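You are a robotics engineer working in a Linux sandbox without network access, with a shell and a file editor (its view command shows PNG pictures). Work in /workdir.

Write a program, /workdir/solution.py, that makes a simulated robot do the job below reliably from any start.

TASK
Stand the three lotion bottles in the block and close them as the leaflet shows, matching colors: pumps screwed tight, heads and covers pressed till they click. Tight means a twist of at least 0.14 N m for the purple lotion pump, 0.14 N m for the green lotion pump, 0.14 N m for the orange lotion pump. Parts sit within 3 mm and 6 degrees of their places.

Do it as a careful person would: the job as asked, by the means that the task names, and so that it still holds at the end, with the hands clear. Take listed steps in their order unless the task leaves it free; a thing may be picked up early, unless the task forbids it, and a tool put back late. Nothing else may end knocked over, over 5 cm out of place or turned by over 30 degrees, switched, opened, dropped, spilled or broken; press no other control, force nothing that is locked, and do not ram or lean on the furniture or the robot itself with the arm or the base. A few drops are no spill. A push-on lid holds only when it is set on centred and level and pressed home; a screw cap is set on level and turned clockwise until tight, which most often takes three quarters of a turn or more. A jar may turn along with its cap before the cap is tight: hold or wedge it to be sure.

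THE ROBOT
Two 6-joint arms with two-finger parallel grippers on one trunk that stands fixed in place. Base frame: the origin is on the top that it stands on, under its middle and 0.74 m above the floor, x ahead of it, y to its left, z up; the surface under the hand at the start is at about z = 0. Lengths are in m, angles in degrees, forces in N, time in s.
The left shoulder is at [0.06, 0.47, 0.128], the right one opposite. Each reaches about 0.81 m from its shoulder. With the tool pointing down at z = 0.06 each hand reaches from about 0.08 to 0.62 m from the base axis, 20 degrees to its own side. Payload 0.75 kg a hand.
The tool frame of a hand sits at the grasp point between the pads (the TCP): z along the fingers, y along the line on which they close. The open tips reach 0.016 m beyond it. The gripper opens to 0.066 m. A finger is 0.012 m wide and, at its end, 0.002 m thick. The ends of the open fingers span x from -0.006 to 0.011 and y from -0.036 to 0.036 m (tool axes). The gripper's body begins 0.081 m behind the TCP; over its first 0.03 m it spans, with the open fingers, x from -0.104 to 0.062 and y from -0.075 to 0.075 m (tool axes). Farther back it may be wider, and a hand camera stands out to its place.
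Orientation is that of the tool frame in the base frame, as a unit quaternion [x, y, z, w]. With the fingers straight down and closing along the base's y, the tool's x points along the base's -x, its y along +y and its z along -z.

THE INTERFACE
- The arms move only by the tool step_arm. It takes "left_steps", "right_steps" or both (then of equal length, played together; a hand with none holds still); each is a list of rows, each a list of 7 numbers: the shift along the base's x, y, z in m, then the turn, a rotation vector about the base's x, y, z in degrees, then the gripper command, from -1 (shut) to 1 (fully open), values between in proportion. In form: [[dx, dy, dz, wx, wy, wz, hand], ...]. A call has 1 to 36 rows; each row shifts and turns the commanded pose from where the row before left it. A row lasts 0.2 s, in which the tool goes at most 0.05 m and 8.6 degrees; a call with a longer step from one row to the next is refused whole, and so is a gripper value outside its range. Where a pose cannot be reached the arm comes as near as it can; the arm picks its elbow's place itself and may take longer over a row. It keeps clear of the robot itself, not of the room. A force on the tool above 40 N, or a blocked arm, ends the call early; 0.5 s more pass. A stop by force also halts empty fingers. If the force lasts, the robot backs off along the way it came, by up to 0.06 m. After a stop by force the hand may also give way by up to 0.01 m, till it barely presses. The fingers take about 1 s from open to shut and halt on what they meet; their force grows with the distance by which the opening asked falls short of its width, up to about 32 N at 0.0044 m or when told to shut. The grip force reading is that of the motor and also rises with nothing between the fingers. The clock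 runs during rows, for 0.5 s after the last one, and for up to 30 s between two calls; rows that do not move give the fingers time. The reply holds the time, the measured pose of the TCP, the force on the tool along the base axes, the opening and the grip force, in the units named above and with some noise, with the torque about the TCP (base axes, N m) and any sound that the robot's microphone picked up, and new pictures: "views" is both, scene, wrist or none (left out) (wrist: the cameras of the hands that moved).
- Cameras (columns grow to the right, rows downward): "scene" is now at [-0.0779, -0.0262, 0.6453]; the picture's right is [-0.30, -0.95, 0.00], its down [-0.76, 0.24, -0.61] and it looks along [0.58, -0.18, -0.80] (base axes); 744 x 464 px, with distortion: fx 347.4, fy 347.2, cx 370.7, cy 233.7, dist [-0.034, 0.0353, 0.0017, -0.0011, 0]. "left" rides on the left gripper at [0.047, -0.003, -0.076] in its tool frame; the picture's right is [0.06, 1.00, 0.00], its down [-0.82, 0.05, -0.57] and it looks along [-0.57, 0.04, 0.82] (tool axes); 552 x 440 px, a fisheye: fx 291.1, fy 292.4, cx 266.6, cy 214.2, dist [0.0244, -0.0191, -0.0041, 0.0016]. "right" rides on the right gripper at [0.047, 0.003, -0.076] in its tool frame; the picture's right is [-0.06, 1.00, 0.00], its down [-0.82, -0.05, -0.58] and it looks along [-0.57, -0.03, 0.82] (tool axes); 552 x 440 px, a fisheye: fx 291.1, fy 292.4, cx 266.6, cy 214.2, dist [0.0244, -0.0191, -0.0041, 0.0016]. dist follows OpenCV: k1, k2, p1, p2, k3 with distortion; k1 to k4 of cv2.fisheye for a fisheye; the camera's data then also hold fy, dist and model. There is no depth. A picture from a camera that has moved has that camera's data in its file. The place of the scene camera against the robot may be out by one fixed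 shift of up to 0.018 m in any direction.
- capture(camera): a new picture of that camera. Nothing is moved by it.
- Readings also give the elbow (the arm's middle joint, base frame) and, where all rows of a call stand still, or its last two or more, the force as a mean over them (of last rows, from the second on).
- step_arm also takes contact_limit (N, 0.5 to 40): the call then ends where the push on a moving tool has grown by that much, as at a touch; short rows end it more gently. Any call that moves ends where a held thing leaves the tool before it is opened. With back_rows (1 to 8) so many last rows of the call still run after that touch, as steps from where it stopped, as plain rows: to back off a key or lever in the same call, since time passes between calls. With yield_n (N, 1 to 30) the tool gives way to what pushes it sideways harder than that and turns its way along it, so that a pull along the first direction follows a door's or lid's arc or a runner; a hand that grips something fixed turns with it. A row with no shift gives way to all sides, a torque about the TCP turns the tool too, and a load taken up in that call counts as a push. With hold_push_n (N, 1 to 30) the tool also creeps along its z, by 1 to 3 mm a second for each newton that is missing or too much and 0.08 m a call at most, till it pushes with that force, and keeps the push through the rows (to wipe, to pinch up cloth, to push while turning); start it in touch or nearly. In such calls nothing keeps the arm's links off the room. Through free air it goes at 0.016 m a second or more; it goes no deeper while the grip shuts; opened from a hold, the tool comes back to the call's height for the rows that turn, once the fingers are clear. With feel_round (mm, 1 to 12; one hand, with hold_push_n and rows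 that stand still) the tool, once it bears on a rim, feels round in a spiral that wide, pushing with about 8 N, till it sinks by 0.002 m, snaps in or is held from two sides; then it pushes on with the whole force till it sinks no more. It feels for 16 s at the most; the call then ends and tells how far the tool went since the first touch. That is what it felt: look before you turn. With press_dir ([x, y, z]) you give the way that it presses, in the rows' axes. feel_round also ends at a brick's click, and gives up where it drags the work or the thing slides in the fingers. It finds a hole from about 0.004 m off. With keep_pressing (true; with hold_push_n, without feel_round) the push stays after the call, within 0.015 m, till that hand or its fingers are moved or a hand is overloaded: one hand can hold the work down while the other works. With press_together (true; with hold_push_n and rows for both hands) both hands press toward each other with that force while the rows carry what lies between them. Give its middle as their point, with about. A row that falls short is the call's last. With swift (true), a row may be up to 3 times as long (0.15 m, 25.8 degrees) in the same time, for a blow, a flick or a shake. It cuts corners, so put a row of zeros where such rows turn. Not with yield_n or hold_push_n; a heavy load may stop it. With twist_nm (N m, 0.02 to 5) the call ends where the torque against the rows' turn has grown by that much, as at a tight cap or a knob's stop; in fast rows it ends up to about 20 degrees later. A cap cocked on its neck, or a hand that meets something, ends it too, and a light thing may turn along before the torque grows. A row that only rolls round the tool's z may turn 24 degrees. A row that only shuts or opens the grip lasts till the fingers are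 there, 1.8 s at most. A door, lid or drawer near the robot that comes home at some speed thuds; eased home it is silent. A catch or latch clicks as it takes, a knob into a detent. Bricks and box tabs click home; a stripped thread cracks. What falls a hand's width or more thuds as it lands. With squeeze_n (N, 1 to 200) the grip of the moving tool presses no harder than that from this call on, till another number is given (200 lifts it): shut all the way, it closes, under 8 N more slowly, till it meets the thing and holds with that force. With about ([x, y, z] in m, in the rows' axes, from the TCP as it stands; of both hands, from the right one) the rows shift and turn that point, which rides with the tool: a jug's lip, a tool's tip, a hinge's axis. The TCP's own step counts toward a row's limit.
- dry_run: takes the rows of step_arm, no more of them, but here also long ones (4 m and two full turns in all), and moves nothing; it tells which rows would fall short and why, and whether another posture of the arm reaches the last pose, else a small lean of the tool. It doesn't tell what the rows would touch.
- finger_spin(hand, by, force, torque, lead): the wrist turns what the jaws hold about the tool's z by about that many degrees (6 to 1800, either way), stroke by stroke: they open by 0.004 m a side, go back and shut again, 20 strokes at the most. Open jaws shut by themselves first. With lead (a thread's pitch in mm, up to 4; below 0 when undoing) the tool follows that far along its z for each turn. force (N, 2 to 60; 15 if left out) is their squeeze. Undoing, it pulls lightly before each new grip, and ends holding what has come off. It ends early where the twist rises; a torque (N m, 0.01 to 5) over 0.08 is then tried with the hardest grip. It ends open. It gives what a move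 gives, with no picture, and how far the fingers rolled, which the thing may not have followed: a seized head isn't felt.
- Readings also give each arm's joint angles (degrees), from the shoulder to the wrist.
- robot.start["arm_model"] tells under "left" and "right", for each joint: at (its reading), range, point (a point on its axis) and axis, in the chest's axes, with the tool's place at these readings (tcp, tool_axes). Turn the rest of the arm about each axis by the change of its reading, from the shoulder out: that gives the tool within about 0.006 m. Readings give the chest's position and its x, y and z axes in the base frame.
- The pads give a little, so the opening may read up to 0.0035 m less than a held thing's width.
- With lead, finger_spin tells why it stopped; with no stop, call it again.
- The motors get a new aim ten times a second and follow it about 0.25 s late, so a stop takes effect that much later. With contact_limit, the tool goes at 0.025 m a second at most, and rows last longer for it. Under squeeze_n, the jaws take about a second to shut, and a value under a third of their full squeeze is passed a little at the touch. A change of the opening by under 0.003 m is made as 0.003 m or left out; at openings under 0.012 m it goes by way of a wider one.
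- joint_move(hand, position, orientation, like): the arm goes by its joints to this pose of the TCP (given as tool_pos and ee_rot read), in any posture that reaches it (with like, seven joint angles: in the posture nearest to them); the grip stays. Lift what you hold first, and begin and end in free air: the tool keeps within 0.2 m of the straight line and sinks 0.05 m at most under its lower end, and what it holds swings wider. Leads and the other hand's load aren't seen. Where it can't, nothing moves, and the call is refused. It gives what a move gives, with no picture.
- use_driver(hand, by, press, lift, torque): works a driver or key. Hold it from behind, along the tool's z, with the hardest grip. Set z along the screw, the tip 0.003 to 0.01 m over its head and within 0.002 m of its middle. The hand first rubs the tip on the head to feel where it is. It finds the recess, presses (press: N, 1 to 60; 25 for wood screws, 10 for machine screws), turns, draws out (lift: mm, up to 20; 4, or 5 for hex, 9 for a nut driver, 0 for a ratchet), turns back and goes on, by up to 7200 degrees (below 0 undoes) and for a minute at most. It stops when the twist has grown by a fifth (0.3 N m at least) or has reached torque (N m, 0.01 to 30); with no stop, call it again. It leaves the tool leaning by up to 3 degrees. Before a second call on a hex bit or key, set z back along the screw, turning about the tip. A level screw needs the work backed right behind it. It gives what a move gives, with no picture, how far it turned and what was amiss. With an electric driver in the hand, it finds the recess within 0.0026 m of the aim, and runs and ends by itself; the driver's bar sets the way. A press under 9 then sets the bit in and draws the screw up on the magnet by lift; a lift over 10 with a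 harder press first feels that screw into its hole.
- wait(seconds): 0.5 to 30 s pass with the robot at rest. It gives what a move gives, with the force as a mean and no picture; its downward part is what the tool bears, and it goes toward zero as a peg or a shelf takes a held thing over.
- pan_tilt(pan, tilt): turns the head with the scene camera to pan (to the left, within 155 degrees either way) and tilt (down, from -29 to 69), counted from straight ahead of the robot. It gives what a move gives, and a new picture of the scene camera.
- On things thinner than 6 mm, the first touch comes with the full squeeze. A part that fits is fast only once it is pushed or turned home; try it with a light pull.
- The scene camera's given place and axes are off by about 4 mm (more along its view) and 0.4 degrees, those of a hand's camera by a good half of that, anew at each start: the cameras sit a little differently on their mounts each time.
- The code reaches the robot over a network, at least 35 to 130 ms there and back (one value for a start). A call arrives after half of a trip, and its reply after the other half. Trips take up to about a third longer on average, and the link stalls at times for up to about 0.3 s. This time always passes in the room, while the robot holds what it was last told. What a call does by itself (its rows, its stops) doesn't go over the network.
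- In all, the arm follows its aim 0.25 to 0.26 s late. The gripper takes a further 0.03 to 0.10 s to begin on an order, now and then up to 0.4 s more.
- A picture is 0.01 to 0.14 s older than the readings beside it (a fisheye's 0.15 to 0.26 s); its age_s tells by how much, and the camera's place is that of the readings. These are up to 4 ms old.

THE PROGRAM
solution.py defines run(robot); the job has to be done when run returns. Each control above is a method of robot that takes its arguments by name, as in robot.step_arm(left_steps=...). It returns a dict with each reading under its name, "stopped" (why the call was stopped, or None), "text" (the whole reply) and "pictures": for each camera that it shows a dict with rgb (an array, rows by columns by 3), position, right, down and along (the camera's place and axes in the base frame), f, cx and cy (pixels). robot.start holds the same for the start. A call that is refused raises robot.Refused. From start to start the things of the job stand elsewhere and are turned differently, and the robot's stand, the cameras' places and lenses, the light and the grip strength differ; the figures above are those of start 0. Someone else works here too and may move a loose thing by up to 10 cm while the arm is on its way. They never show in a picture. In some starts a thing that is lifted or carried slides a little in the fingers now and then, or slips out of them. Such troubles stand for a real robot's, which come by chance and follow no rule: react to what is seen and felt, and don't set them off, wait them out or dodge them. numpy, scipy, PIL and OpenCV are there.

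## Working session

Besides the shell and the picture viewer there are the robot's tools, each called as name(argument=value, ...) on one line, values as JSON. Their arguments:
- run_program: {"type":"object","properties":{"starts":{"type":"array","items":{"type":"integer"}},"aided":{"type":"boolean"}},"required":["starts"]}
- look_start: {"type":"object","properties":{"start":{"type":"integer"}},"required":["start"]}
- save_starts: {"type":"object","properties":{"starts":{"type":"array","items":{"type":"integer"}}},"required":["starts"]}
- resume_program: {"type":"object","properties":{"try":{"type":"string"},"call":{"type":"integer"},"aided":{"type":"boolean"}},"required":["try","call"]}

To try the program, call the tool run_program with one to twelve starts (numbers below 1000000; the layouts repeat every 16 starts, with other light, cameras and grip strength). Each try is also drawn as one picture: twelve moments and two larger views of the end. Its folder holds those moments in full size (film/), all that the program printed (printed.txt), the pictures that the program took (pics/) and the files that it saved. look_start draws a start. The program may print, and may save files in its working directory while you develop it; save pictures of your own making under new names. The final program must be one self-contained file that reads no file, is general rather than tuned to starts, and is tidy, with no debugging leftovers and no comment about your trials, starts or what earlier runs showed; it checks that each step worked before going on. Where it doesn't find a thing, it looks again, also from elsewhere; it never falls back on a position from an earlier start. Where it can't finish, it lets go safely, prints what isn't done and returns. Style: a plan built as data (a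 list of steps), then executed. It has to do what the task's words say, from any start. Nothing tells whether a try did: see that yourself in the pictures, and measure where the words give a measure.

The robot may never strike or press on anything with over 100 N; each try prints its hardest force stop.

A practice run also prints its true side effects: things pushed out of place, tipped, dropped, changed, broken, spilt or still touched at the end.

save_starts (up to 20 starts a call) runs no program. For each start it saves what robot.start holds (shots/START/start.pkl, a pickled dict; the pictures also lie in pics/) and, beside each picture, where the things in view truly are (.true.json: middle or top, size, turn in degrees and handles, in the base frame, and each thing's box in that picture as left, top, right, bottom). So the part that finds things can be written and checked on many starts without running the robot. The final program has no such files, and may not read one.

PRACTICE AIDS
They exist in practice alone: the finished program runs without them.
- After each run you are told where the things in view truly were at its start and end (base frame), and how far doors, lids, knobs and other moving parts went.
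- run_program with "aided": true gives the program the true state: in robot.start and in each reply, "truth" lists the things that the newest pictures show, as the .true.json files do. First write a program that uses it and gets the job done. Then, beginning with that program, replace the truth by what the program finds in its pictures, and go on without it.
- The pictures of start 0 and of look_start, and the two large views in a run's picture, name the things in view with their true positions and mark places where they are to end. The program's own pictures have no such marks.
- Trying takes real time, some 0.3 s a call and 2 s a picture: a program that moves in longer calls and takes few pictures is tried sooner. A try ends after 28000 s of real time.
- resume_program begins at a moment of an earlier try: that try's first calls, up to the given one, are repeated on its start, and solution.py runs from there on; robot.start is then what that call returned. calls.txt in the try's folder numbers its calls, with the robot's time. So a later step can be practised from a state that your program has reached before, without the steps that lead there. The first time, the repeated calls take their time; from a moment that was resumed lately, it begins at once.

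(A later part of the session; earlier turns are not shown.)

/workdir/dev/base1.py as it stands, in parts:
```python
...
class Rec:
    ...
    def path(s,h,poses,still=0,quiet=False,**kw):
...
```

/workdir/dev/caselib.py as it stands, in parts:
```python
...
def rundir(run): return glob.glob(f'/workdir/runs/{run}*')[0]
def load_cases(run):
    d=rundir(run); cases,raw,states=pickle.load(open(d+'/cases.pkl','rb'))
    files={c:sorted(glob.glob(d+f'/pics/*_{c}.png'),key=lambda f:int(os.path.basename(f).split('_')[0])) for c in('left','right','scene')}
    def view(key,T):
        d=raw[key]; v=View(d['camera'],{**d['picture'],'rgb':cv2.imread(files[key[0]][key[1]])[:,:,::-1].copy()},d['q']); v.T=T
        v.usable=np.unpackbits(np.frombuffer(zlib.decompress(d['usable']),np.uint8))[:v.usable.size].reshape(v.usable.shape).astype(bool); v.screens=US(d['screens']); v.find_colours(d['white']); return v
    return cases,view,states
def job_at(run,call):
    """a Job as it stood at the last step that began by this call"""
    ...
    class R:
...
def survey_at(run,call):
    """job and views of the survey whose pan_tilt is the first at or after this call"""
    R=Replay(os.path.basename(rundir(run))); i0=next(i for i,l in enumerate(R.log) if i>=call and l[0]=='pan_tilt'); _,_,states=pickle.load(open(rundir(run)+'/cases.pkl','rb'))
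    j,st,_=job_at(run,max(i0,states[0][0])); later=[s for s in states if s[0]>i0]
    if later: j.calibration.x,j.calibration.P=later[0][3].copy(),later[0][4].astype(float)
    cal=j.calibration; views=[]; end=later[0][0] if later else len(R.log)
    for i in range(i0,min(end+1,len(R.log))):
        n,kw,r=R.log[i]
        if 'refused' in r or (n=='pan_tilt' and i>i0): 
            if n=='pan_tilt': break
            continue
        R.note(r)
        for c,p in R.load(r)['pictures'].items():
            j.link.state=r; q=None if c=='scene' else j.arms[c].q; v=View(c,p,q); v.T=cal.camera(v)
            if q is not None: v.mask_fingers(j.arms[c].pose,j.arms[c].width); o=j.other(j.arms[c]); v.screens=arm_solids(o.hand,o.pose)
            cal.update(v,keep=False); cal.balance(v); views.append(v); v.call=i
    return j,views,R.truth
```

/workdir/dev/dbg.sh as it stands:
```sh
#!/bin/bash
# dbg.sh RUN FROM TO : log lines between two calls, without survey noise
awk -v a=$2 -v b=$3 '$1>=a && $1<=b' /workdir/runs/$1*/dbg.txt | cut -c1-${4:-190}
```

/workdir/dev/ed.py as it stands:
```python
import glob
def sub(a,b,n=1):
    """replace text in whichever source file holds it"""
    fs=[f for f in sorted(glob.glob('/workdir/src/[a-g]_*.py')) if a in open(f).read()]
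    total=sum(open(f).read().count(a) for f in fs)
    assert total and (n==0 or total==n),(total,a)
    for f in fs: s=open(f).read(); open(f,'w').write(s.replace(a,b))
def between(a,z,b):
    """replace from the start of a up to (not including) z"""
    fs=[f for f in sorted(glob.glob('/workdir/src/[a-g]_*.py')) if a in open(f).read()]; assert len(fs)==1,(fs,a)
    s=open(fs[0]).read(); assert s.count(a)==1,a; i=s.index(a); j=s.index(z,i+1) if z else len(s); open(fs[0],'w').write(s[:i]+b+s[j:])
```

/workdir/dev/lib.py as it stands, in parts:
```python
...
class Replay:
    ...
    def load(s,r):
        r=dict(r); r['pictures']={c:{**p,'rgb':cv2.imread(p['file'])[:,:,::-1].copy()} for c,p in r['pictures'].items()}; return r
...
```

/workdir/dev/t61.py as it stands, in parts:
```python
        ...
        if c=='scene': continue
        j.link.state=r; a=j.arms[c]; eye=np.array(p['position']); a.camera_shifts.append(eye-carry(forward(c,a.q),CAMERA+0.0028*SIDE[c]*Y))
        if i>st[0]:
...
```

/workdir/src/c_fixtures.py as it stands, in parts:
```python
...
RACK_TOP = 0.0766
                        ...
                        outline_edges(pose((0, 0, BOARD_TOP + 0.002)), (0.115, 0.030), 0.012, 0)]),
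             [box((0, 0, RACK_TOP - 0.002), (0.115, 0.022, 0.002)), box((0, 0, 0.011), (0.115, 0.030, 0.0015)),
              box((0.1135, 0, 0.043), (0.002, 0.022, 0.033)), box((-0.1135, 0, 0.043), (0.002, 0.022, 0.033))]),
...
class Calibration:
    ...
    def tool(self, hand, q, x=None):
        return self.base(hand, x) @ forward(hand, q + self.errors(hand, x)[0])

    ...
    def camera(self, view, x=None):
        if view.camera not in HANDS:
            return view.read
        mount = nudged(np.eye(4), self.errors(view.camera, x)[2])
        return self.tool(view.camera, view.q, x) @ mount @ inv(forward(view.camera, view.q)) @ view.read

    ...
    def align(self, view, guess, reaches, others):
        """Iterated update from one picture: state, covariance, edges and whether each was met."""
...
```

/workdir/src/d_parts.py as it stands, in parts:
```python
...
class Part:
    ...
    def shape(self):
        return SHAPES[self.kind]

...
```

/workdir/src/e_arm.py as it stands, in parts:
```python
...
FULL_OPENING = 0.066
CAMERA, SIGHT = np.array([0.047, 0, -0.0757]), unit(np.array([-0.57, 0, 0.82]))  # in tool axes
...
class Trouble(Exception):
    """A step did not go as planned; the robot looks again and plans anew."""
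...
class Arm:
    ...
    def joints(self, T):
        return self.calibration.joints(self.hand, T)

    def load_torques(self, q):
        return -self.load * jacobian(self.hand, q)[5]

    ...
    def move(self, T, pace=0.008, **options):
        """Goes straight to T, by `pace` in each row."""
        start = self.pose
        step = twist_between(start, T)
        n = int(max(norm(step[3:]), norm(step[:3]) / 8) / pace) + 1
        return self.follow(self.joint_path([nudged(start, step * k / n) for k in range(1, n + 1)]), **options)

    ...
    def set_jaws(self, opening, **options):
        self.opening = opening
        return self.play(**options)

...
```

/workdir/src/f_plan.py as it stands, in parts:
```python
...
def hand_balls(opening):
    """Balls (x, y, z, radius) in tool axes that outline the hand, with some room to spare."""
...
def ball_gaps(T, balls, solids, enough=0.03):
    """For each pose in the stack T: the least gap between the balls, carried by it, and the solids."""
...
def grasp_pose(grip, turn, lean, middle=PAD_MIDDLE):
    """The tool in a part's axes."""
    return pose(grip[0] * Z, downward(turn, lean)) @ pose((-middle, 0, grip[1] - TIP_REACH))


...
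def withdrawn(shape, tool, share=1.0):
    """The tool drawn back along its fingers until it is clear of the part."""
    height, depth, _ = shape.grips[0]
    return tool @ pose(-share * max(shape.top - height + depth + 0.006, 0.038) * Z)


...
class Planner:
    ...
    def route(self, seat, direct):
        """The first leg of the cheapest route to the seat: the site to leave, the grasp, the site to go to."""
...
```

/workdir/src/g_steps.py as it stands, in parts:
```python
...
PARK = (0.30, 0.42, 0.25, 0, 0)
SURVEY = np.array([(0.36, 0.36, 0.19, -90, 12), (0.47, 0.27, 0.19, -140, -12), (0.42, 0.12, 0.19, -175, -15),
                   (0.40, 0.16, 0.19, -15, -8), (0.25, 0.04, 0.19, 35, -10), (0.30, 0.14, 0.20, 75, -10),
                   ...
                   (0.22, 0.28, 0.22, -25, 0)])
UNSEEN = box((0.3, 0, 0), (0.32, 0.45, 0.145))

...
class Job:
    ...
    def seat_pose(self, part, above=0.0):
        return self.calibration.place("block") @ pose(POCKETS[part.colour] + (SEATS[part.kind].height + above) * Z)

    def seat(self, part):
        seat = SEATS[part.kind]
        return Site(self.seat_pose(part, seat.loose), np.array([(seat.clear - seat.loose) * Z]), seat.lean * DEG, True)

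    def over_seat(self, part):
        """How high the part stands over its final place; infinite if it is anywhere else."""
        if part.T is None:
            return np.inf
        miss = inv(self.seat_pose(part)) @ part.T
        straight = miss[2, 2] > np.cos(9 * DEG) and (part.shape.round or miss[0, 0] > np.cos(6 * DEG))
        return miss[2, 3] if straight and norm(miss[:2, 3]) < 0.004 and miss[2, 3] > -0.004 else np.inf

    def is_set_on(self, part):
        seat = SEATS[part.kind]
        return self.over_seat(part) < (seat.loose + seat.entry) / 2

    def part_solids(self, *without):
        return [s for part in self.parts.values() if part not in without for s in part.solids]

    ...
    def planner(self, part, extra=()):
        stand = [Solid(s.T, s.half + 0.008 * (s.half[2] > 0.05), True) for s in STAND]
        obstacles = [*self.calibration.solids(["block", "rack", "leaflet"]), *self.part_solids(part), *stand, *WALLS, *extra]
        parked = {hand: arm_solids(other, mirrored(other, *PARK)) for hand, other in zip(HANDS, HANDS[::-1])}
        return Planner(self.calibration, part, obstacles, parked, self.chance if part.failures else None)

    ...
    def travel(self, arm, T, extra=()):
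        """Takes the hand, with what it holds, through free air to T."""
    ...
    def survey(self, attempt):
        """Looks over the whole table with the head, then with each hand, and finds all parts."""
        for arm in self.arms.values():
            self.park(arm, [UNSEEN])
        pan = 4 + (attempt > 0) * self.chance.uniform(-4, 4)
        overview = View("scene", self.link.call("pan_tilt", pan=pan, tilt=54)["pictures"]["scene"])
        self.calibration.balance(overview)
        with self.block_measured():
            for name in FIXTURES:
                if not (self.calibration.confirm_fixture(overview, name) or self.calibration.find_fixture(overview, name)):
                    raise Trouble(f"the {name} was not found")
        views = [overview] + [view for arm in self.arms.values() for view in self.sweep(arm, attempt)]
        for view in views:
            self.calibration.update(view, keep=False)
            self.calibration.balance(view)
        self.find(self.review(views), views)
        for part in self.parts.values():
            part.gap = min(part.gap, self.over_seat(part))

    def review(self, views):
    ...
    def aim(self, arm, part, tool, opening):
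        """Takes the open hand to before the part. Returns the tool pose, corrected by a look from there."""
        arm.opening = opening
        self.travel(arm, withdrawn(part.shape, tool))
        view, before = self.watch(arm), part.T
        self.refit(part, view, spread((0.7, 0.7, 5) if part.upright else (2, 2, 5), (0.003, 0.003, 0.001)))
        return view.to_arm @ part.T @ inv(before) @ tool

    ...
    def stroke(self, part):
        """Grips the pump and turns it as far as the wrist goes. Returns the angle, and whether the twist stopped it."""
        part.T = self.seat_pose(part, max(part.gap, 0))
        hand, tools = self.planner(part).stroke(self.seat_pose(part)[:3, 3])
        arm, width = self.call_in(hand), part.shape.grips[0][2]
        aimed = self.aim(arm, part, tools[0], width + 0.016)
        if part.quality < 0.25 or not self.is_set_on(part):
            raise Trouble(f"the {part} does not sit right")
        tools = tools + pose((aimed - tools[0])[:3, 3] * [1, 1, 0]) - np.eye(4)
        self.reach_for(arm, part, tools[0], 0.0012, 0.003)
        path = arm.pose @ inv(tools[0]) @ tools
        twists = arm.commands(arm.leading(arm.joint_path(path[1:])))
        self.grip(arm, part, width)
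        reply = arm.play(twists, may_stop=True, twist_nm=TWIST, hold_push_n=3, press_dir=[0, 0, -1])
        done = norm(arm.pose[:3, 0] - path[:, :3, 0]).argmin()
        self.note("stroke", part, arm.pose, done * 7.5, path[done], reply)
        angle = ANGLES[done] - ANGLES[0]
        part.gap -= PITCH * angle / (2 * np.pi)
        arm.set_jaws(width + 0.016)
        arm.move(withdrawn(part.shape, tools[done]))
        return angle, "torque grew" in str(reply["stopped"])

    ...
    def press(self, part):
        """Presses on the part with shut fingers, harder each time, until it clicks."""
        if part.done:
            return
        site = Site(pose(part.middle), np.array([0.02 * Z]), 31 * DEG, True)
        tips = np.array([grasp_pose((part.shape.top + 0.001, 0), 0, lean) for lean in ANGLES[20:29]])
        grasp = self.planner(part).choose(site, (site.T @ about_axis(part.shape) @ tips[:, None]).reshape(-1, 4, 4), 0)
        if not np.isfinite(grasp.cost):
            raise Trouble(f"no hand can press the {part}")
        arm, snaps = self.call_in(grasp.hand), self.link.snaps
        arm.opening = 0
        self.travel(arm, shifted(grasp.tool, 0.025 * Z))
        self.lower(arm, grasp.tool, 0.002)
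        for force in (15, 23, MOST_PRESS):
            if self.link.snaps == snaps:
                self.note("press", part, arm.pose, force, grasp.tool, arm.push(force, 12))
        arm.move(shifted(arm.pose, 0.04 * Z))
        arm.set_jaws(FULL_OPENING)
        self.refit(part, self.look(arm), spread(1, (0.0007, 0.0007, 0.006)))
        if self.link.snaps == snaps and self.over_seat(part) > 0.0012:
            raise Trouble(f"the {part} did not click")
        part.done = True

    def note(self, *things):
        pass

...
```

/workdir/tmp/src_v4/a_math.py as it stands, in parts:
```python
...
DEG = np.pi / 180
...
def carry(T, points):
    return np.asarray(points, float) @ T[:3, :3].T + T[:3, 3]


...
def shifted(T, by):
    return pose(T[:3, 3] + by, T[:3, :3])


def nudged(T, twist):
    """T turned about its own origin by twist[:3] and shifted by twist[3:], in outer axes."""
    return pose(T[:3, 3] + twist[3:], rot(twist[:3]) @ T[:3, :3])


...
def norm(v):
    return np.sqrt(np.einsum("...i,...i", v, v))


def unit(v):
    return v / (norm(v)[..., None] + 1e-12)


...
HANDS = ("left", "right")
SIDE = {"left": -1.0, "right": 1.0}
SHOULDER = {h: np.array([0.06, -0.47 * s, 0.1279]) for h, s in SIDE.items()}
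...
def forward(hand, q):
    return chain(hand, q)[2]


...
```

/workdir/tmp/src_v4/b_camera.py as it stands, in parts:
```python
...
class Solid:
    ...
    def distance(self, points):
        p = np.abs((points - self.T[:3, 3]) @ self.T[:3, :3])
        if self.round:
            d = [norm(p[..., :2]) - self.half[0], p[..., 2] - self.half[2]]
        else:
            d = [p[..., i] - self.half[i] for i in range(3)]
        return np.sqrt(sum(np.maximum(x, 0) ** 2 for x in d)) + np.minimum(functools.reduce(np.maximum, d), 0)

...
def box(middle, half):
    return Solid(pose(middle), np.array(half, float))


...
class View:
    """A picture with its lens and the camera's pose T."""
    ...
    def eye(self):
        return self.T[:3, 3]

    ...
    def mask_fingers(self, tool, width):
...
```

View /workdir/tmp/m1.png

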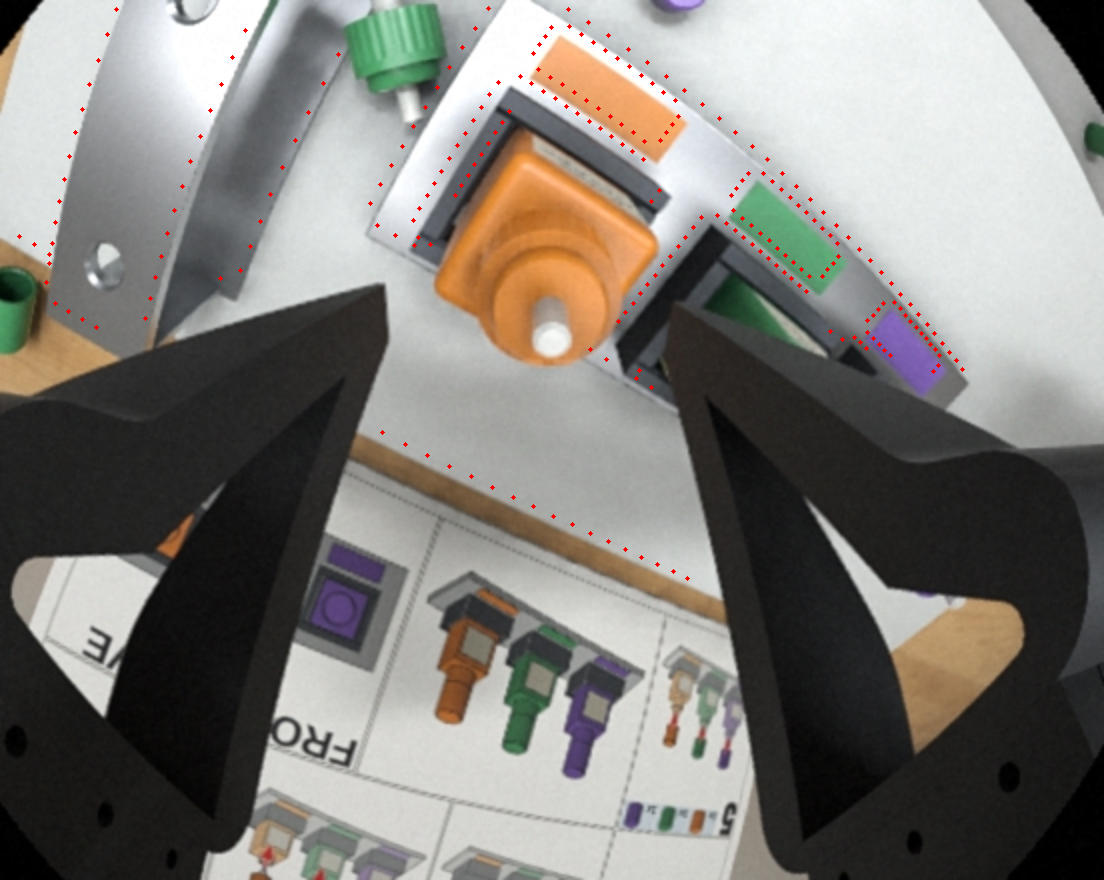

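```bash
cd /workdir/dev && cat > t62.py <<'E'
"""t62.py RUN A B thr: stray twist of each hand picture against the calibration of the step's start"""
from caselib import *
run,A,B,thr=sys.argv[1],int(sys.argv[2]),int(sys.argv[3]),float(sys.argv[4]); R=Replay(os.path.basename(rundir(run)))
_,_,states=pickle.load(open(rundir(run)+'/cases.pkl','rb')); j,st,_=job_at(run,states[0][0]); cal=j.calibration; cal.STRAY={True:np.repeat([.1*DEG,.004],3)}; prev={}
for i,(n,kw,r) in enumerate(R.log[:B+1]):
    if 'refused' in r or i==0: continue
    j.link.state=r
    for h in HANDS:
        q=j.arms[h].q; d=q-prev.get(h,(q,q))[0]; prev[h]=(q,np.where(np.abs(d)>.05*DEG,d,prev.get(h,(q,0*q))[1]))
    for c,p in r.get('pictures',{}).items():
        if c=='scene': continue
        a=j.arms[c]; a.camera_shifts.append(np.array(p['position'])-carry(forward(c,a.q),CAMERA+0.0028*SIDE[c]*Y))
        if i<max(A,states[0][0]): continue
        st=[s for s in states if s[0]<=i][-1]; cal.x=st[3].copy(); cal.P=np.eye(len(cal.x))*1e-10
        for cc,k,T,done in st[5]: j.parts[cc,k].T=T
        v=View(c,R.load(r)['pictures'][c],a.q); v.read=shifted(v.read,-np.mean(a.camera_shifts,0)); v.T=cal.camera(v); v.mask_fingers(a.pose,a.width)
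        x,P,e,met=cal.align(v,np.zeros(6),(8,6,4,3,2,2),j.part_solids()); rad=unit((v.eye-SHOULDER[c])*[1,1,0]); s=x[-3:]*1e3
        if met.sum()>60 and norm(s)>thr: print(i,c[0],(a.q/DEG).round(),'last dq',(prev[c][1]/DEG).round(1)[:3],'%d/%d'%(met.sum(),len(met)),'rad %.1f tan %.1f z %.1f'%(s@rad,s@np.cross(Z,rad),s[2]),x[-6:-3]/DEG)
E
python3 t62.py 026_start40 329 400 0;  python3 t62.py 026_start40 0 329 1.3; python3 t62.py 026_start39 0 600 1.3
```

```text
342 r [ 40.  36.  58.  55.  86. -89.] last dq [-45.4  28.8 -63.8] 106/120 rad -0.5 tan -1.6 z -0.1 [-0.03  0.01 -0.01]
353 r [  37.   39.   67.   56.   82. -100.] last dq [-3.1 -0.1  0.1] 137/155 rad 0.0 tan -0.2 z -0.2 [-0.02  0.02 -0.01]
356 l [ 59.  50.  24.  -4. 108. 156.] last dq [45.1 -0.1  0.3] 293/310 rad -0.9 tan -0.4 z -0.5 [-0.07 -0.01  0.06]
368 l [ 58.  55.  14.  -3. 113. 133.] last dq [-0.1  3.3  0.1] 240/251 rad 3.4 tan -0.1 z 1.3 [-0.07  0.03  0.08]
379 l [ 59.  53.  18.  -4. 111.  88.] last dq [-0.1  0.1 -0.1] 216/240 rad 1.3 tan -4.4 z -2.4 [-0.02  0.04 -0.13]
384 l [ 10. -11. 110.   4.  82. -82.] last dq [-3.4  9.4  0.1] 413/464 rad 0.8 tan 0.1 z -0.3 [ 0.01 -0.01  0.  ]
386 l [  29.   12.   83.  -16.   83. -109.] last dq [ 18.5  22.8 -27.2] 188/200 rad 0.0 tan 0.5 z -0.3 [0.02 0.   0.03]
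388 l [  50.   28.   58.  -14.   86. -131.] last dq [20.7 16.2 -0.1] 235/246 rad 0.0 tan 0.4 z -0.4 [-0.01  0.02  0.  ]
391 l [ 44.  25.  61.  -0. 101.  35.] last dq [-2.8 -0.8  0.1] 302/319 rad -0.0 tan 0.2 z 0.2 [-0.04 -0.01 -0.1 ]
393 l [ 60.  19.  72.   7.  87. 106.] last dq [16.7 -5.8 10.4] 330/334 rad 0.2 tan -0.3 z -0.1 [-0.03  0.   -0.06]
395 l [ 56.  11.  81.   2.  84. 133.] last dq [-4.3 -8.2  9. ] 262/269 rad 0.2 tan -0.1 z 0.0 [-0.02 -0.   -0.02]
397 l [ 74.  -8. 105.  -2.  82. 143.] last dq [ 18.5 -19.2  23.9] 189/192 rad 0.5 tan -0.4 z 0.3 [ 0.04  0.   -0.02]
399 l [ 79. -14. 109.  -6.  75.  12.] last dq [ 4.2 -5.9  4.2] 263/298 rad 0.9 tan -0.5 z -0.0 [ 0.01 -0.03 -0.03]
66 l [ 17.  -7. 105.   7.  81. -76.] last dq [ 4.1 13.6 -0.1] 426/520 rad 1.5 tan 1.8 z 0.2 [0.01 0.03 0.02]
68 l [ 33.  17.  75. -19.  87. -97.] last dq [16.2 23.2 -0.1] 385/429 rad 0.3 tan 4.8 z -0.4 [ 0.01  0.03 -0.04]
70 l [  52.   23.   66.  -18.   85. -117.] last dq [18.5  0.1 -0.1] 325/332 rad 0.1 tan 4.1 z -0.9 [ 0.03  0.07 -0.05]
72 l [ 42.  28.  56.   0. 103.  37.] last dq [-9.9  5.4 -0.1] 351/391 rad -1.2 tan 2.5 z -0.7 [-0.04  0.02 -0.1 ]
76 l [ 51.   1.  95.   7.  76. 133.] last dq [-11.  -15.5  20.2] 280/297 rad 0.6 tan 1.6 z 0.3 [-0.05  0.03 -0.01]
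80 l [76. -1. 94. -3. 81. -2.] last dq [-3.8 -0.1 -4.1] 303/341 rad 0.6 tan 1.1 z 0.7 [ 0.02  0.02 -0.07]
82 l [  51.  -19.  114.   -9.   81. -132.] last dq [-24.8 -17.9   0.1] 222/238 rad -0.3 tan 1.7 z 0.9 [-0.01  0.01 -0.02]
85 l [ 47. -18. 110.  -3.  92.  28.] last dq [-1.9  0.3 -0.1] 178/205 rad -1.2 tan 1.3 z 1.8 [ 0.    0.05 -0.03]
159 l [ 29.   1. 134.  56.  68.  52.] last dq [-0.1  0.1  0.1] 99/125 rad 0.6 tan -0.8 z 1.4 [0. 0. 0.]
172 l [ 20.   3. 133.  52.  73.  48.] last dq [-0.1 -0.1  0.1] 124/158 rad 1.1 tan -1.2 z 1.8 [-0.    0.01  0.01]
194 r [ 49. -13. 138.  10.  54.  16.] last dq [39.6  6.8  0.1] 105/124 rad 1.1 tan 0.3 z -1.3 [ 0.01 -0.02  0.  ]
200 r [ 49. -12. 137.  11.  52.  15.] last dq [ 0.2 -5.2 -0.1] 65/79 rad 1.1 tan 0.3 z -1.3 [ 0.01 -0.02 -0.  ]
148 r [ 39.  18. 105.  24.  81.  16.] last dq [27.1 37.6 -0.1] 67/70 rad -0.5 tan 0.1 z -1.5 [-0.    0.01  0.02]
279 l [ 36.  42.  67.  41.  69. 101.] last dq [-23.5  -0.1   0.3] 61/84 rad -0.9 tan 0.7 z -0.6 [-0.01 -0.03 -0.02]
446 r [ 36.  -9. 135.  12.  45. -48.] last dq [24.7 11.8 27.2] 188/227 rad 0.7 tan 1.2 z -0.1 [-0.01  0.02 -0.02]
545 r [  28.   14.   79.   -9.   84. -121.] last dq [18.4 21.7 -0.1] 154/178 rad 1.1 tan -0.0 z 0.8 [ 0.01 -0.01  0.  ]
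547 r [  48.   27.   60.  -13.   87. -126.] last dq [ 19.6  12.6 -18.5] 179/204 rad 1.0 tan 0.9 z 0.2 [-0.02 -0.01 -0.02]
555 r [ 83.  -3. 100.  -4.  89. 158.] last dq [ 36.6 -11.7  14.2] 110/123 rad 1.5 tan -0.2 z -0.7 [ 0.   -0.01 -0.02]
557 r [80.  0. 95. -4. 81. 12.] last dq [-3.3  3.3 -5.5] 252/311 rad 1.7 tan 0.1 z -0.1 [-0.   -0.03  0.03]
559 r [  58.  -13.  111.  -10.   82. -107.] last dq [ -0.1 -13.1  16.1] 158/184 rad 0.8 tan 0.4 z 1.5 [-0.03 -0.    0.03]
```

```bash
cd /workdir && python3 - <<'E'
import pickle
log=pickle.load(open('runs/026_start40/log.pkl','rb'))
for i in list(range(354,380)):
    n,kw,r=log[i]
    if 'left_steps' in kw: print(i,len(kw['left_steps']),'%.1f'%r['time'],r['left_tool_pos'],r['left_joint angles'],r['left_elbow'],[l for l in r['text'].split('\n') if 'reach' in l or 'short' in l])
print(log[379][2]['text'][:900])
E
sh dev/dbg.sh 026_start40 353 372 150 | grep -v confirm
```

```text
355 25 1072.5 [0.3579, 0.0068, 0.1561] [58.7, 50.3, 0.0, 23.9, -4.2, 107.8, 156.0] [0.2, 0.2401, 0.2741] []
356 2 1073.6 [0.3579, 0.0069, 0.1559] [58.7, 50.3, 0.0, 23.9, -4.2, 107.8, 156.0] [0.2, 0.2401, 0.2741] []
357 5 1075.4 [0.3577, 0.0069, 0.138] [58.6, 47.4, 0.0, 33.1, -3.7, 101.4, 156.1] [0.1958, 0.2471, 0.287] []
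358 4 1076.8 [0.3585, 0.0076, 0.138] [58.5, 47.2, 0.0, 33.4, -3.7, 101.2, 156.1] [0.196, 0.2482, 0.2881] []
359 8 1079.0 [0.3592, 0.0099, 0.1147] [58.4, 46.0, 0.0, 40.2, -3.7, 96.0, 155.9] [0.1949, 0.2508, 0.2939] []
360 4 1080.4 [0.3602, 0.0074, 0.1164] [58.4, 45.9, 0.0, 40.0, -3.7, 95.5, 155.9] [0.1949, 0.2508, 0.2939] []
361 4 1081.8 [0.359, 0.0085, 0.1177] [58.4, 45.9, 0.0, 39.6, -3.7, 96.2, 155.9] [0.1949, 0.2508, 0.2939] []
362 3 1083.5 [0.3587, 0.0083, 0.1213] [58.4, 45.9, 0.0, 39.0, -3.7, 96.8, 155.7] [0.1949, 0.2508, 0.2939] []
363 35 1091.1 [0.3569, 0.0068, 0.1164] [58.7, 44.2, 0.0, 43.2, -3.8, 93.0, -83.3] [0.191, 0.255, 0.302] []
364 3 1092.5 [0.3566, 0.0071, 0.1135] [58.7, 44.2, 0.0, 43.7, -3.8, 92.7, -83.7] [0.191, 0.255, 0.302] []
365 9 1094.9 [0.358, 0.0076, 0.1659] [58.6, 47.9, 0.0, 26.6, -4.0, 105.9, -84.0] [0.1969, 0.2463, 0.285] []
366 24 1100.5 [0.3612, 0.0075, 0.1607] [58.5, 52.3, 0.0, 19.2, -4.6, 110.3, 34.1] [0.2029, 0.2371, 0.264] []
367 23 1105.7 [0.3595, 0.0054, 0.1592] [58.4, 55.1, 0.0, 13.9, -3.5, 113.1, 133.0] [0.207, 0.232, 0.2511] []
368 2 1106.8 [0.3593, 0.0055, 0.1584] [58.4, 55.4, 0.0, 13.4, -3.5, 113.5, 133.0] [0.2069, 0.2311, 0.2491] []
369 6 1108.7 [0.3594, 0.0091, 0.1459] [58.4, 44.9, 0.0, 36.2, -3.8, 99.1, 133.6] [0.1929, 0.254, 0.299] []
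370 4 1110.2 [0.357, 0.0125, 0.1388] [58.4, 44.7, 0.0, 37.9, -3.8, 98.9, 133.6] [0.1929, 0.254, 0.299] []
371 4 1111.6 [0.357, 0.0123, 0.1391] [58.4, 44.7, 0.0, 37.8, -3.8, 99.0, 133.6] [0.1929, 0.254, 0.299] []
372 8 1113.8 [0.3566, 0.0094, 0.1176] [58.6, 44.2, 0.0, 42.9, -3.7, 94.0, 133.5] [0.1912, 0.2548, 0.3019] []
373 3 1115.5 [0.357, 0.0092, 0.1172] [58.7, 44.2, 0.0, 43.0, -4.0, 93.8, 133.5] [0.1912, 0.2548, 0.3019] []
374 35 1123.1 [0.356, 0.0076, 0.114] [58.7, 43.7, 0.0, 44.4, -3.7, 92.2, -106.1] [0.1901, 0.2559, 0.3041] []
375 3 1124.5 [0.3559, 0.008, 0.1117] [58.7, 43.9, 0.0, 44.5, -3.8, 92.3, -106.3] [0.19, 0.255, 0.3029] []
376 9 1126.9 [0.3583, 0.0106, 0.1595] [58.4, 47.1, 0.0, 29.4, -3.9, 104.7, -106.7] [0.1958, 0.2479, 0.2892] []
377 21 1131.8 [0.358, 0.0074, 0.156] [58.8, 49.0, 0.0, 26.6, -4.5, 106.1, 1.1] [0.1982, 0.2431, 0.2799] []
378 20 1136.4 [0.3587, 0.0046, 0.1564] [58.6, 53.1, 0.0, 18.4, -3.9, 110.6, 88.3] [0.204, 0.235, 0.26] []
379 2 1137.5 [0.3587, 0.0046, 0.1565] [58.6, 53.1, 0.0, 18.3, -3.9, 110.6, 88.3] [0.204, 0.235, 0.26] []
time: 1137.5
left_tool_pos: [0.3587, 0.0046, 0.1565]
left_ee_rot: [-0.267, 0.963, 0.027, 0.026]
left_force: [-2.2, 5.0, -0.9]
left_mean force: [-2.44, 4.82, -1.86]
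left_torque: [-0.14, -0.06, 0.0]
left_gripper_width: 0.0456
left_gripper_force: 0.0
left_joint angles: [58.6, 53.1, 0.0, 18.3, -3.9, 110.6, 88.3]
left_elbow: [0.204, 0.235, 0.26]
right_tool_pos: [0.301, -0.4232, 0.2458]
right_ee_rot: [0.02, 1.0, 0.013, -0.015]
right_force: [-0.2, 0.1, 0.9]
right_mean force: [0.4, 0.02, 0.12]
right_torque: [-0.02, 0.01, 0.03]
right_gripper_width: 0.0479
right_gripper_force: 0.0
right_joint angles: [9.4, -20.5, 0.0, 107.5, 1.9, 94.4, 11.7]
right_elbow: [0.011, -0.478, 0.43]
left joints allow a turn about the tool's z of: [260.0, -80.0]
chest position: [0.0, 0.0, 0.1282]
chest axes: [[1.0, 0.0, 0.0], [0.0, 1.0, 0.0], [0.0, 0.0, 1.0]]
head pan, tilt: [3.6, 54.0]
353    look 1 bl 66/79 bo 57/57 ra 14/19 stray [-0.1 0.1 0.1][0.0 -0.0 0.0]
353 refit orange pump q0.85 [0.8 0.4 0.4][0.2 0.3 0.0]
353 t1060 ===== screw orange pump
353 strokeplan left lean 0 count 33
354    travel right [300.0 -420.0 250.0] [3.6 -2.4 -5.4][0.0 0.7 0.2]
355    travel left [354.1 5.1 153.5] [-0.0 -0.4 -0.0][0.9 -0.0 -0.2]
356    look 1 bl 218/232 bo 54/54 ra 9/10 stray [0.3 -0.0 0.2][0.0 -0.0 -0.0]
356 refit orange pump q0.53 [0.3 0.7 0.2][0.0 0.1 0.1]
357    move [-1.3 -1.1 -2.3][0.4 0.3 -0.0] [5.7, -10.9, 1.3]
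358    settle 1 [-0.5 -0.4 -2.3][0.4 0.3 0.1]
359    move [0.2 2.0 -3.4][0.7 0.4 0.1] [5.2, -8.9, 2.1]
361    settle 2 [-0.0 0.6 1.3][0.4 0.2 0.1]
363 t1091 stroke orange pump 240 [-2.2 -1.7 -1.2][-1.3 -0.9 0.4] F [4.7, -8.6, 11.0] T [0.32, 0.34, 0.05] heard None | None
365    move [-1.0 -0.5 9.8][-0.7 -0.7 -0.2] [-5.6, 7.6, -3.7]
365 strokeplan left lean 0 count 33
367    travel left [354.3 4.8 153.5] [1.4 -1.9 2.5][0.5 0.5 -0.6]
368    look 1 bl 119/169 bo 61/65 ra 1/6 stray [-0.6 0.1 -0.2][0.0 0.1 0.0]
368 refit orange pump q0.57 [-0.4 3.0 0.3][-0.0 0.0 -0.0]
369    move [2.1 -1.0 6.2][-0.9 -0.7 0.2] [6.2, -9.7, 1.9]
371    settle 2 [-0.3 2.2 -0.7][0.1 -0.0 0.3]
372    move [-0.7 -0.6 0.1][-0.3 -0.2 0.0] [-0.3, 0.6, 1.1]
372    settle 0 [-0.7 -0.6 1.7][-0.3 -0.2 0.0]
```

```bash
cd /workdir && cat > tmp/e1.py <<'E'
import sys; sys.path.insert(0,'/workdir/dev')
from ed import *
sub('box((0, 0, RACK_TOP - 0.002), (0.115, 0.022, 0.002))','box((0, 0, RACK_TOP - 0.005), (0.115, 0.022, 0.005))')
between('SURVEY = np.array([','UNSEEN =','''SURVEY = np.array([(0.40, 0.16, 0.19, -15, -8), (0.25, 0.04, 0.19, 35, -10), (0.30, 0.14, 0.20, 75, -10),
                   (0.12, 0.16, 0.20, 80, 0), (0.15, 0.12, 0.21, -75, 10), (0.25, 0.26, 0.20, -178, -5),
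                   (0.22, 0.28, 0.22, -25, 0), (0.36, 0.36, 0.19, -90, 12), (0.47, 0.27, 0.19, -140, -12),
                   (0.42, 0.12, 0.19, -175, -15)])
''')
sub('''    def load_torques(self, q):''','''    def eased(self, T):
        """T, leaning outward as far as it takes to keep the elbow well bent."""
        axis = np.cross(unit((T[:3, 3] - SHOULDER[self.hand]) * [1, 1, 0]), Z)
        leaning = [nudged(T, np.r_[axis * lean * DEG, 0 * Z]) for lean in range(0, 11, 2)]
        return next((L for L in leaning if self.joints(L)[2] > 44 * DEG), leaning[-1])

    def load_torques(self, q):''')
sub('self.travel(arm, withdrawn(part.shape, tool))','self.travel(arm, arm.eased(withdrawn(part.shape, tool)))')
sub('''        arm.move(withdrawn(part.shape, tools[done]))
''','''        arm.move(withdrawn(part.shape, tools[done], 0.5))
        arm.move(arm.eased(withdrawn(part.shape, tools[done])))
''')
sub('miss[2, 2] > np.cos(9 * DEG) and (part.shape.round or miss[0, 0] > np.cos(6 * DEG))','miss[2, 2] > np.cos(25 * DEG) and (part.shape.round or miss[0, 0] > np.cos(20 * DEG))')
sub('''            part.gap = min(part.gap, self.over_seat(part))
''','''            part.gap = min(part.gap, self.over_seat(part)) if self.is_set_on(part) else np.inf
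''')
between('''        arm.move(shifted(arm.pose, 0.04 * Z))
        arm.set_jaws(FULL_OPENING)''','''    def note(self''','''        arm.move(shifted(arm.pose, 0.03 * Z))
        if self.link.snaps == snaps and part.gap > 0.001:
            raise Trouble(f"the {part} did not click")
        part.T, part.gap, part.done = self.seat_pose(part), 0, True

''')
E
python3 tmp/e1.py; cat dev/t58.py; cd dev; python3 t58.py 026_start40 52 green pump
```

```text
"""t58.py RUN CALL colour kind: planner view of a part"""
from caselib import *
run,call,colour,kind=sys.argv[1],int(sys.argv[2]),sys.argv[3],sys.argv[4]
j,st,_=job_at(run,call); p=j.parts[colour,kind]; print(st[:3],p.middle*1e3,p.T[:3,2],{n:(j.calibration.place(n)[:2,3]*1e3).round(1) for n in FIXTURES})
pl=j.planner(p); print('own gap',ball_gaps(p.T[None],p.shape.balls,pl.obstacles)*1e3)
for site,(costs,grasps) in pl.pickups:
    k=costs.argmin(); g=grasps.get(k); print((site.way_out[1 if len(site.way_out)>1 else 0]*1e3).round(),np.isfinite(costs).sum(),g and (g.hand,g.width,g.opening,round(g.cost,2),g.tool[:3,2],g.tool[:3,1]))
try: r=pl.route(j.seat(p),True); print(r[1].hand,r[1].cost,r[2].seat)
except Trouble as e: print(e)
(52, 'set_aside', 'green pump') [327.96 -60.95  25.66] [0.72 0.69 0.02] {'block': array([346.9,  91.5]), 'board': array([326.1,  91.2]), 'rack': array([ 336.3, -108.9]), 'leaflet': array([515., 105.])}
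own gap [2.66]
[   0. -110.    8.] 0 None
[   0. -110.   22.] 1 ('right', np.float64(0.007), np.float64(0.014), np.float64(1.93), array([-0.08,  0.11, -0.99]), array([-0.69,  0.71,  0.13]))
[25. 25. 36.] 11 ('left', np.float64(0.03), np.float64(0.037), np.float64(1.88), array([-0.27, -0.42, -0.87]), array([ 0.68, -0.72,  0.13]))
[ 0. 24. 36.] 11 ('left', np.float64(0.03), np.float64(0.037), np.float64(1.86), array([-0.27, -0.42, -0.87]), array([ 0.68, -0.72,  0.13]))
[-25.  25.  22.] 11 ('left', np.float64(0.03), np.float64(0.037), np.float64(1.85), array([-0.27, -0.42, -0.87]), array([ 0.68, -0.72,  0.13]))
[-25.  25.  36.] 13 ('left', np.float64(0.03), np.float64(0.037), np.float64(1.86), array([-0.27, -0.42, -0.87]), array([ 0.68, -0.72,  0.13]))
left 1.8540246007356298 True
```

```bash
cd /workdir/dev && cat > t63.py <<'E'
from caselib import *
run,call,colour,kind=sys.argv[1],int(sys.argv[2]),sys.argv[3],sys.argv[4]
j,st,_=job_at(run,call); p=j.parts[colour,kind]; pl=j.planner(p)
site,g,goal=pl.route(j.seat(p),False); print(site.way_out*1e3,g.hand,g.width,g.opening,g.cost,goal.T[:3,3],goal.T[:3,2]); print(g.tool[:3,:3].T)
for name,T,op in [('at',g.tool,g.opening),('mid',withdrawn(p.shape,g.tool,.4),g.opening),('back',withdrawn(p.shape,g.tool),g.opening)]+[('out',shifted(g.tool,s),g.width) for s in site.way_out]:
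    b=hand_balls(round(op,4)); P=carry(T,b[:,:3]); o=[]
    for s in pl.solids:
        d=s.distance(P)-b[:,3]; k=d.argmin()
        if d[k]<.006: o.append('%s@%s ball%s %.1f'%((s.half*1e3).round(),(s.T[:3,3]*1e3).round(),(b[k,:3]*1e3).round(),d[k]*1e3))
    print(name,*o,sep='\n   ')
# best possible clearance over fine grid
T=site.T; best=[]
for gi,grip in enumerate(p.shape.grips[:2]):
  for dz in ((-.004,0,.004) if gi==0 else (0,)):
    tools=np.array([T@grasp_pose((grip[0]+dz,grip[1]),t*DEG,l*DEG) for t in range(-180,180,4) for l in range(40,141,4)])
    tools=tools[(tools[:,2,2]<-.45)]
    gp=np.min([ball_gaps(S,hand_balls(round(grip[2]+.007,4)),pl.solids,.01) for S in (tools,withdrawn(p.shape,tools,.4),withdrawn(p.shape,tools))],0)
    k=gp.argmax(); print(gi,dz,'%.1f'%(gp[k]*1e3),tools[k][:3,2],tools[k][:3,1])
E
python3 t63.py 026_start40 52 green pump
```

```text
[[  0.     0.    22.  ]
 [-25.46  25.46  22.  ]
 [-25.46  25.46  78.  ]] left 0.03 0.037 1.8540246007356298 [0.23 0.09 0.03] [0.5  0.87 0.  ]
[[ 0.68  0.56 -0.48]
 [ 0.68 -0.72  0.13]
 [-0.27 -0.42 -0.87]]
at
   [159. 329.  10.]@[326.  91.   0.] ball[  8. -22.  16.] 4.4
   [ 50. 132.   6.]@[347.  92.  15.] ball[ 10. -25.   7.] 0.4
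   [ 4. 30. 12.]@[329.   7.  33.] ball[ 18. -21. -24.] -0.8
   [30.  4. 12.]@[355. -19.  33.] ball[ 18. -21. -24.] -0.8
   [115.  22.   5.]@[ 336. -109.   72.] ball[-19.  42. -32.] 0.2
mid
   [ 4. 30. 12.]@[329.   7.  33.] ball[ 13. -32.  -8.] 2.1
   [30.  4. 12.]@[355. -19.  33.] ball[ 13. -32.  -8.] 2.1
back
out
   [115.  22.   5.]@[ 336. -109.   72.] ball[-9. 29. -8.] 5.4
out
out
0 -0.004 -0.2 [ 0.11 -0.44 -0.89] [-0.63  0.67 -0.41]
0 0 -0.3 [-0.22 -0.38 -0.9 ] [-0.68  0.72 -0.14]
0 0.004 -1.0 [-0.35 -0.33 -0.88] [-0.69  0.72  0.  ]
1 0 0.1 [-0.25  0.04 -0.97] [-0.68  0.7   0.21]
```

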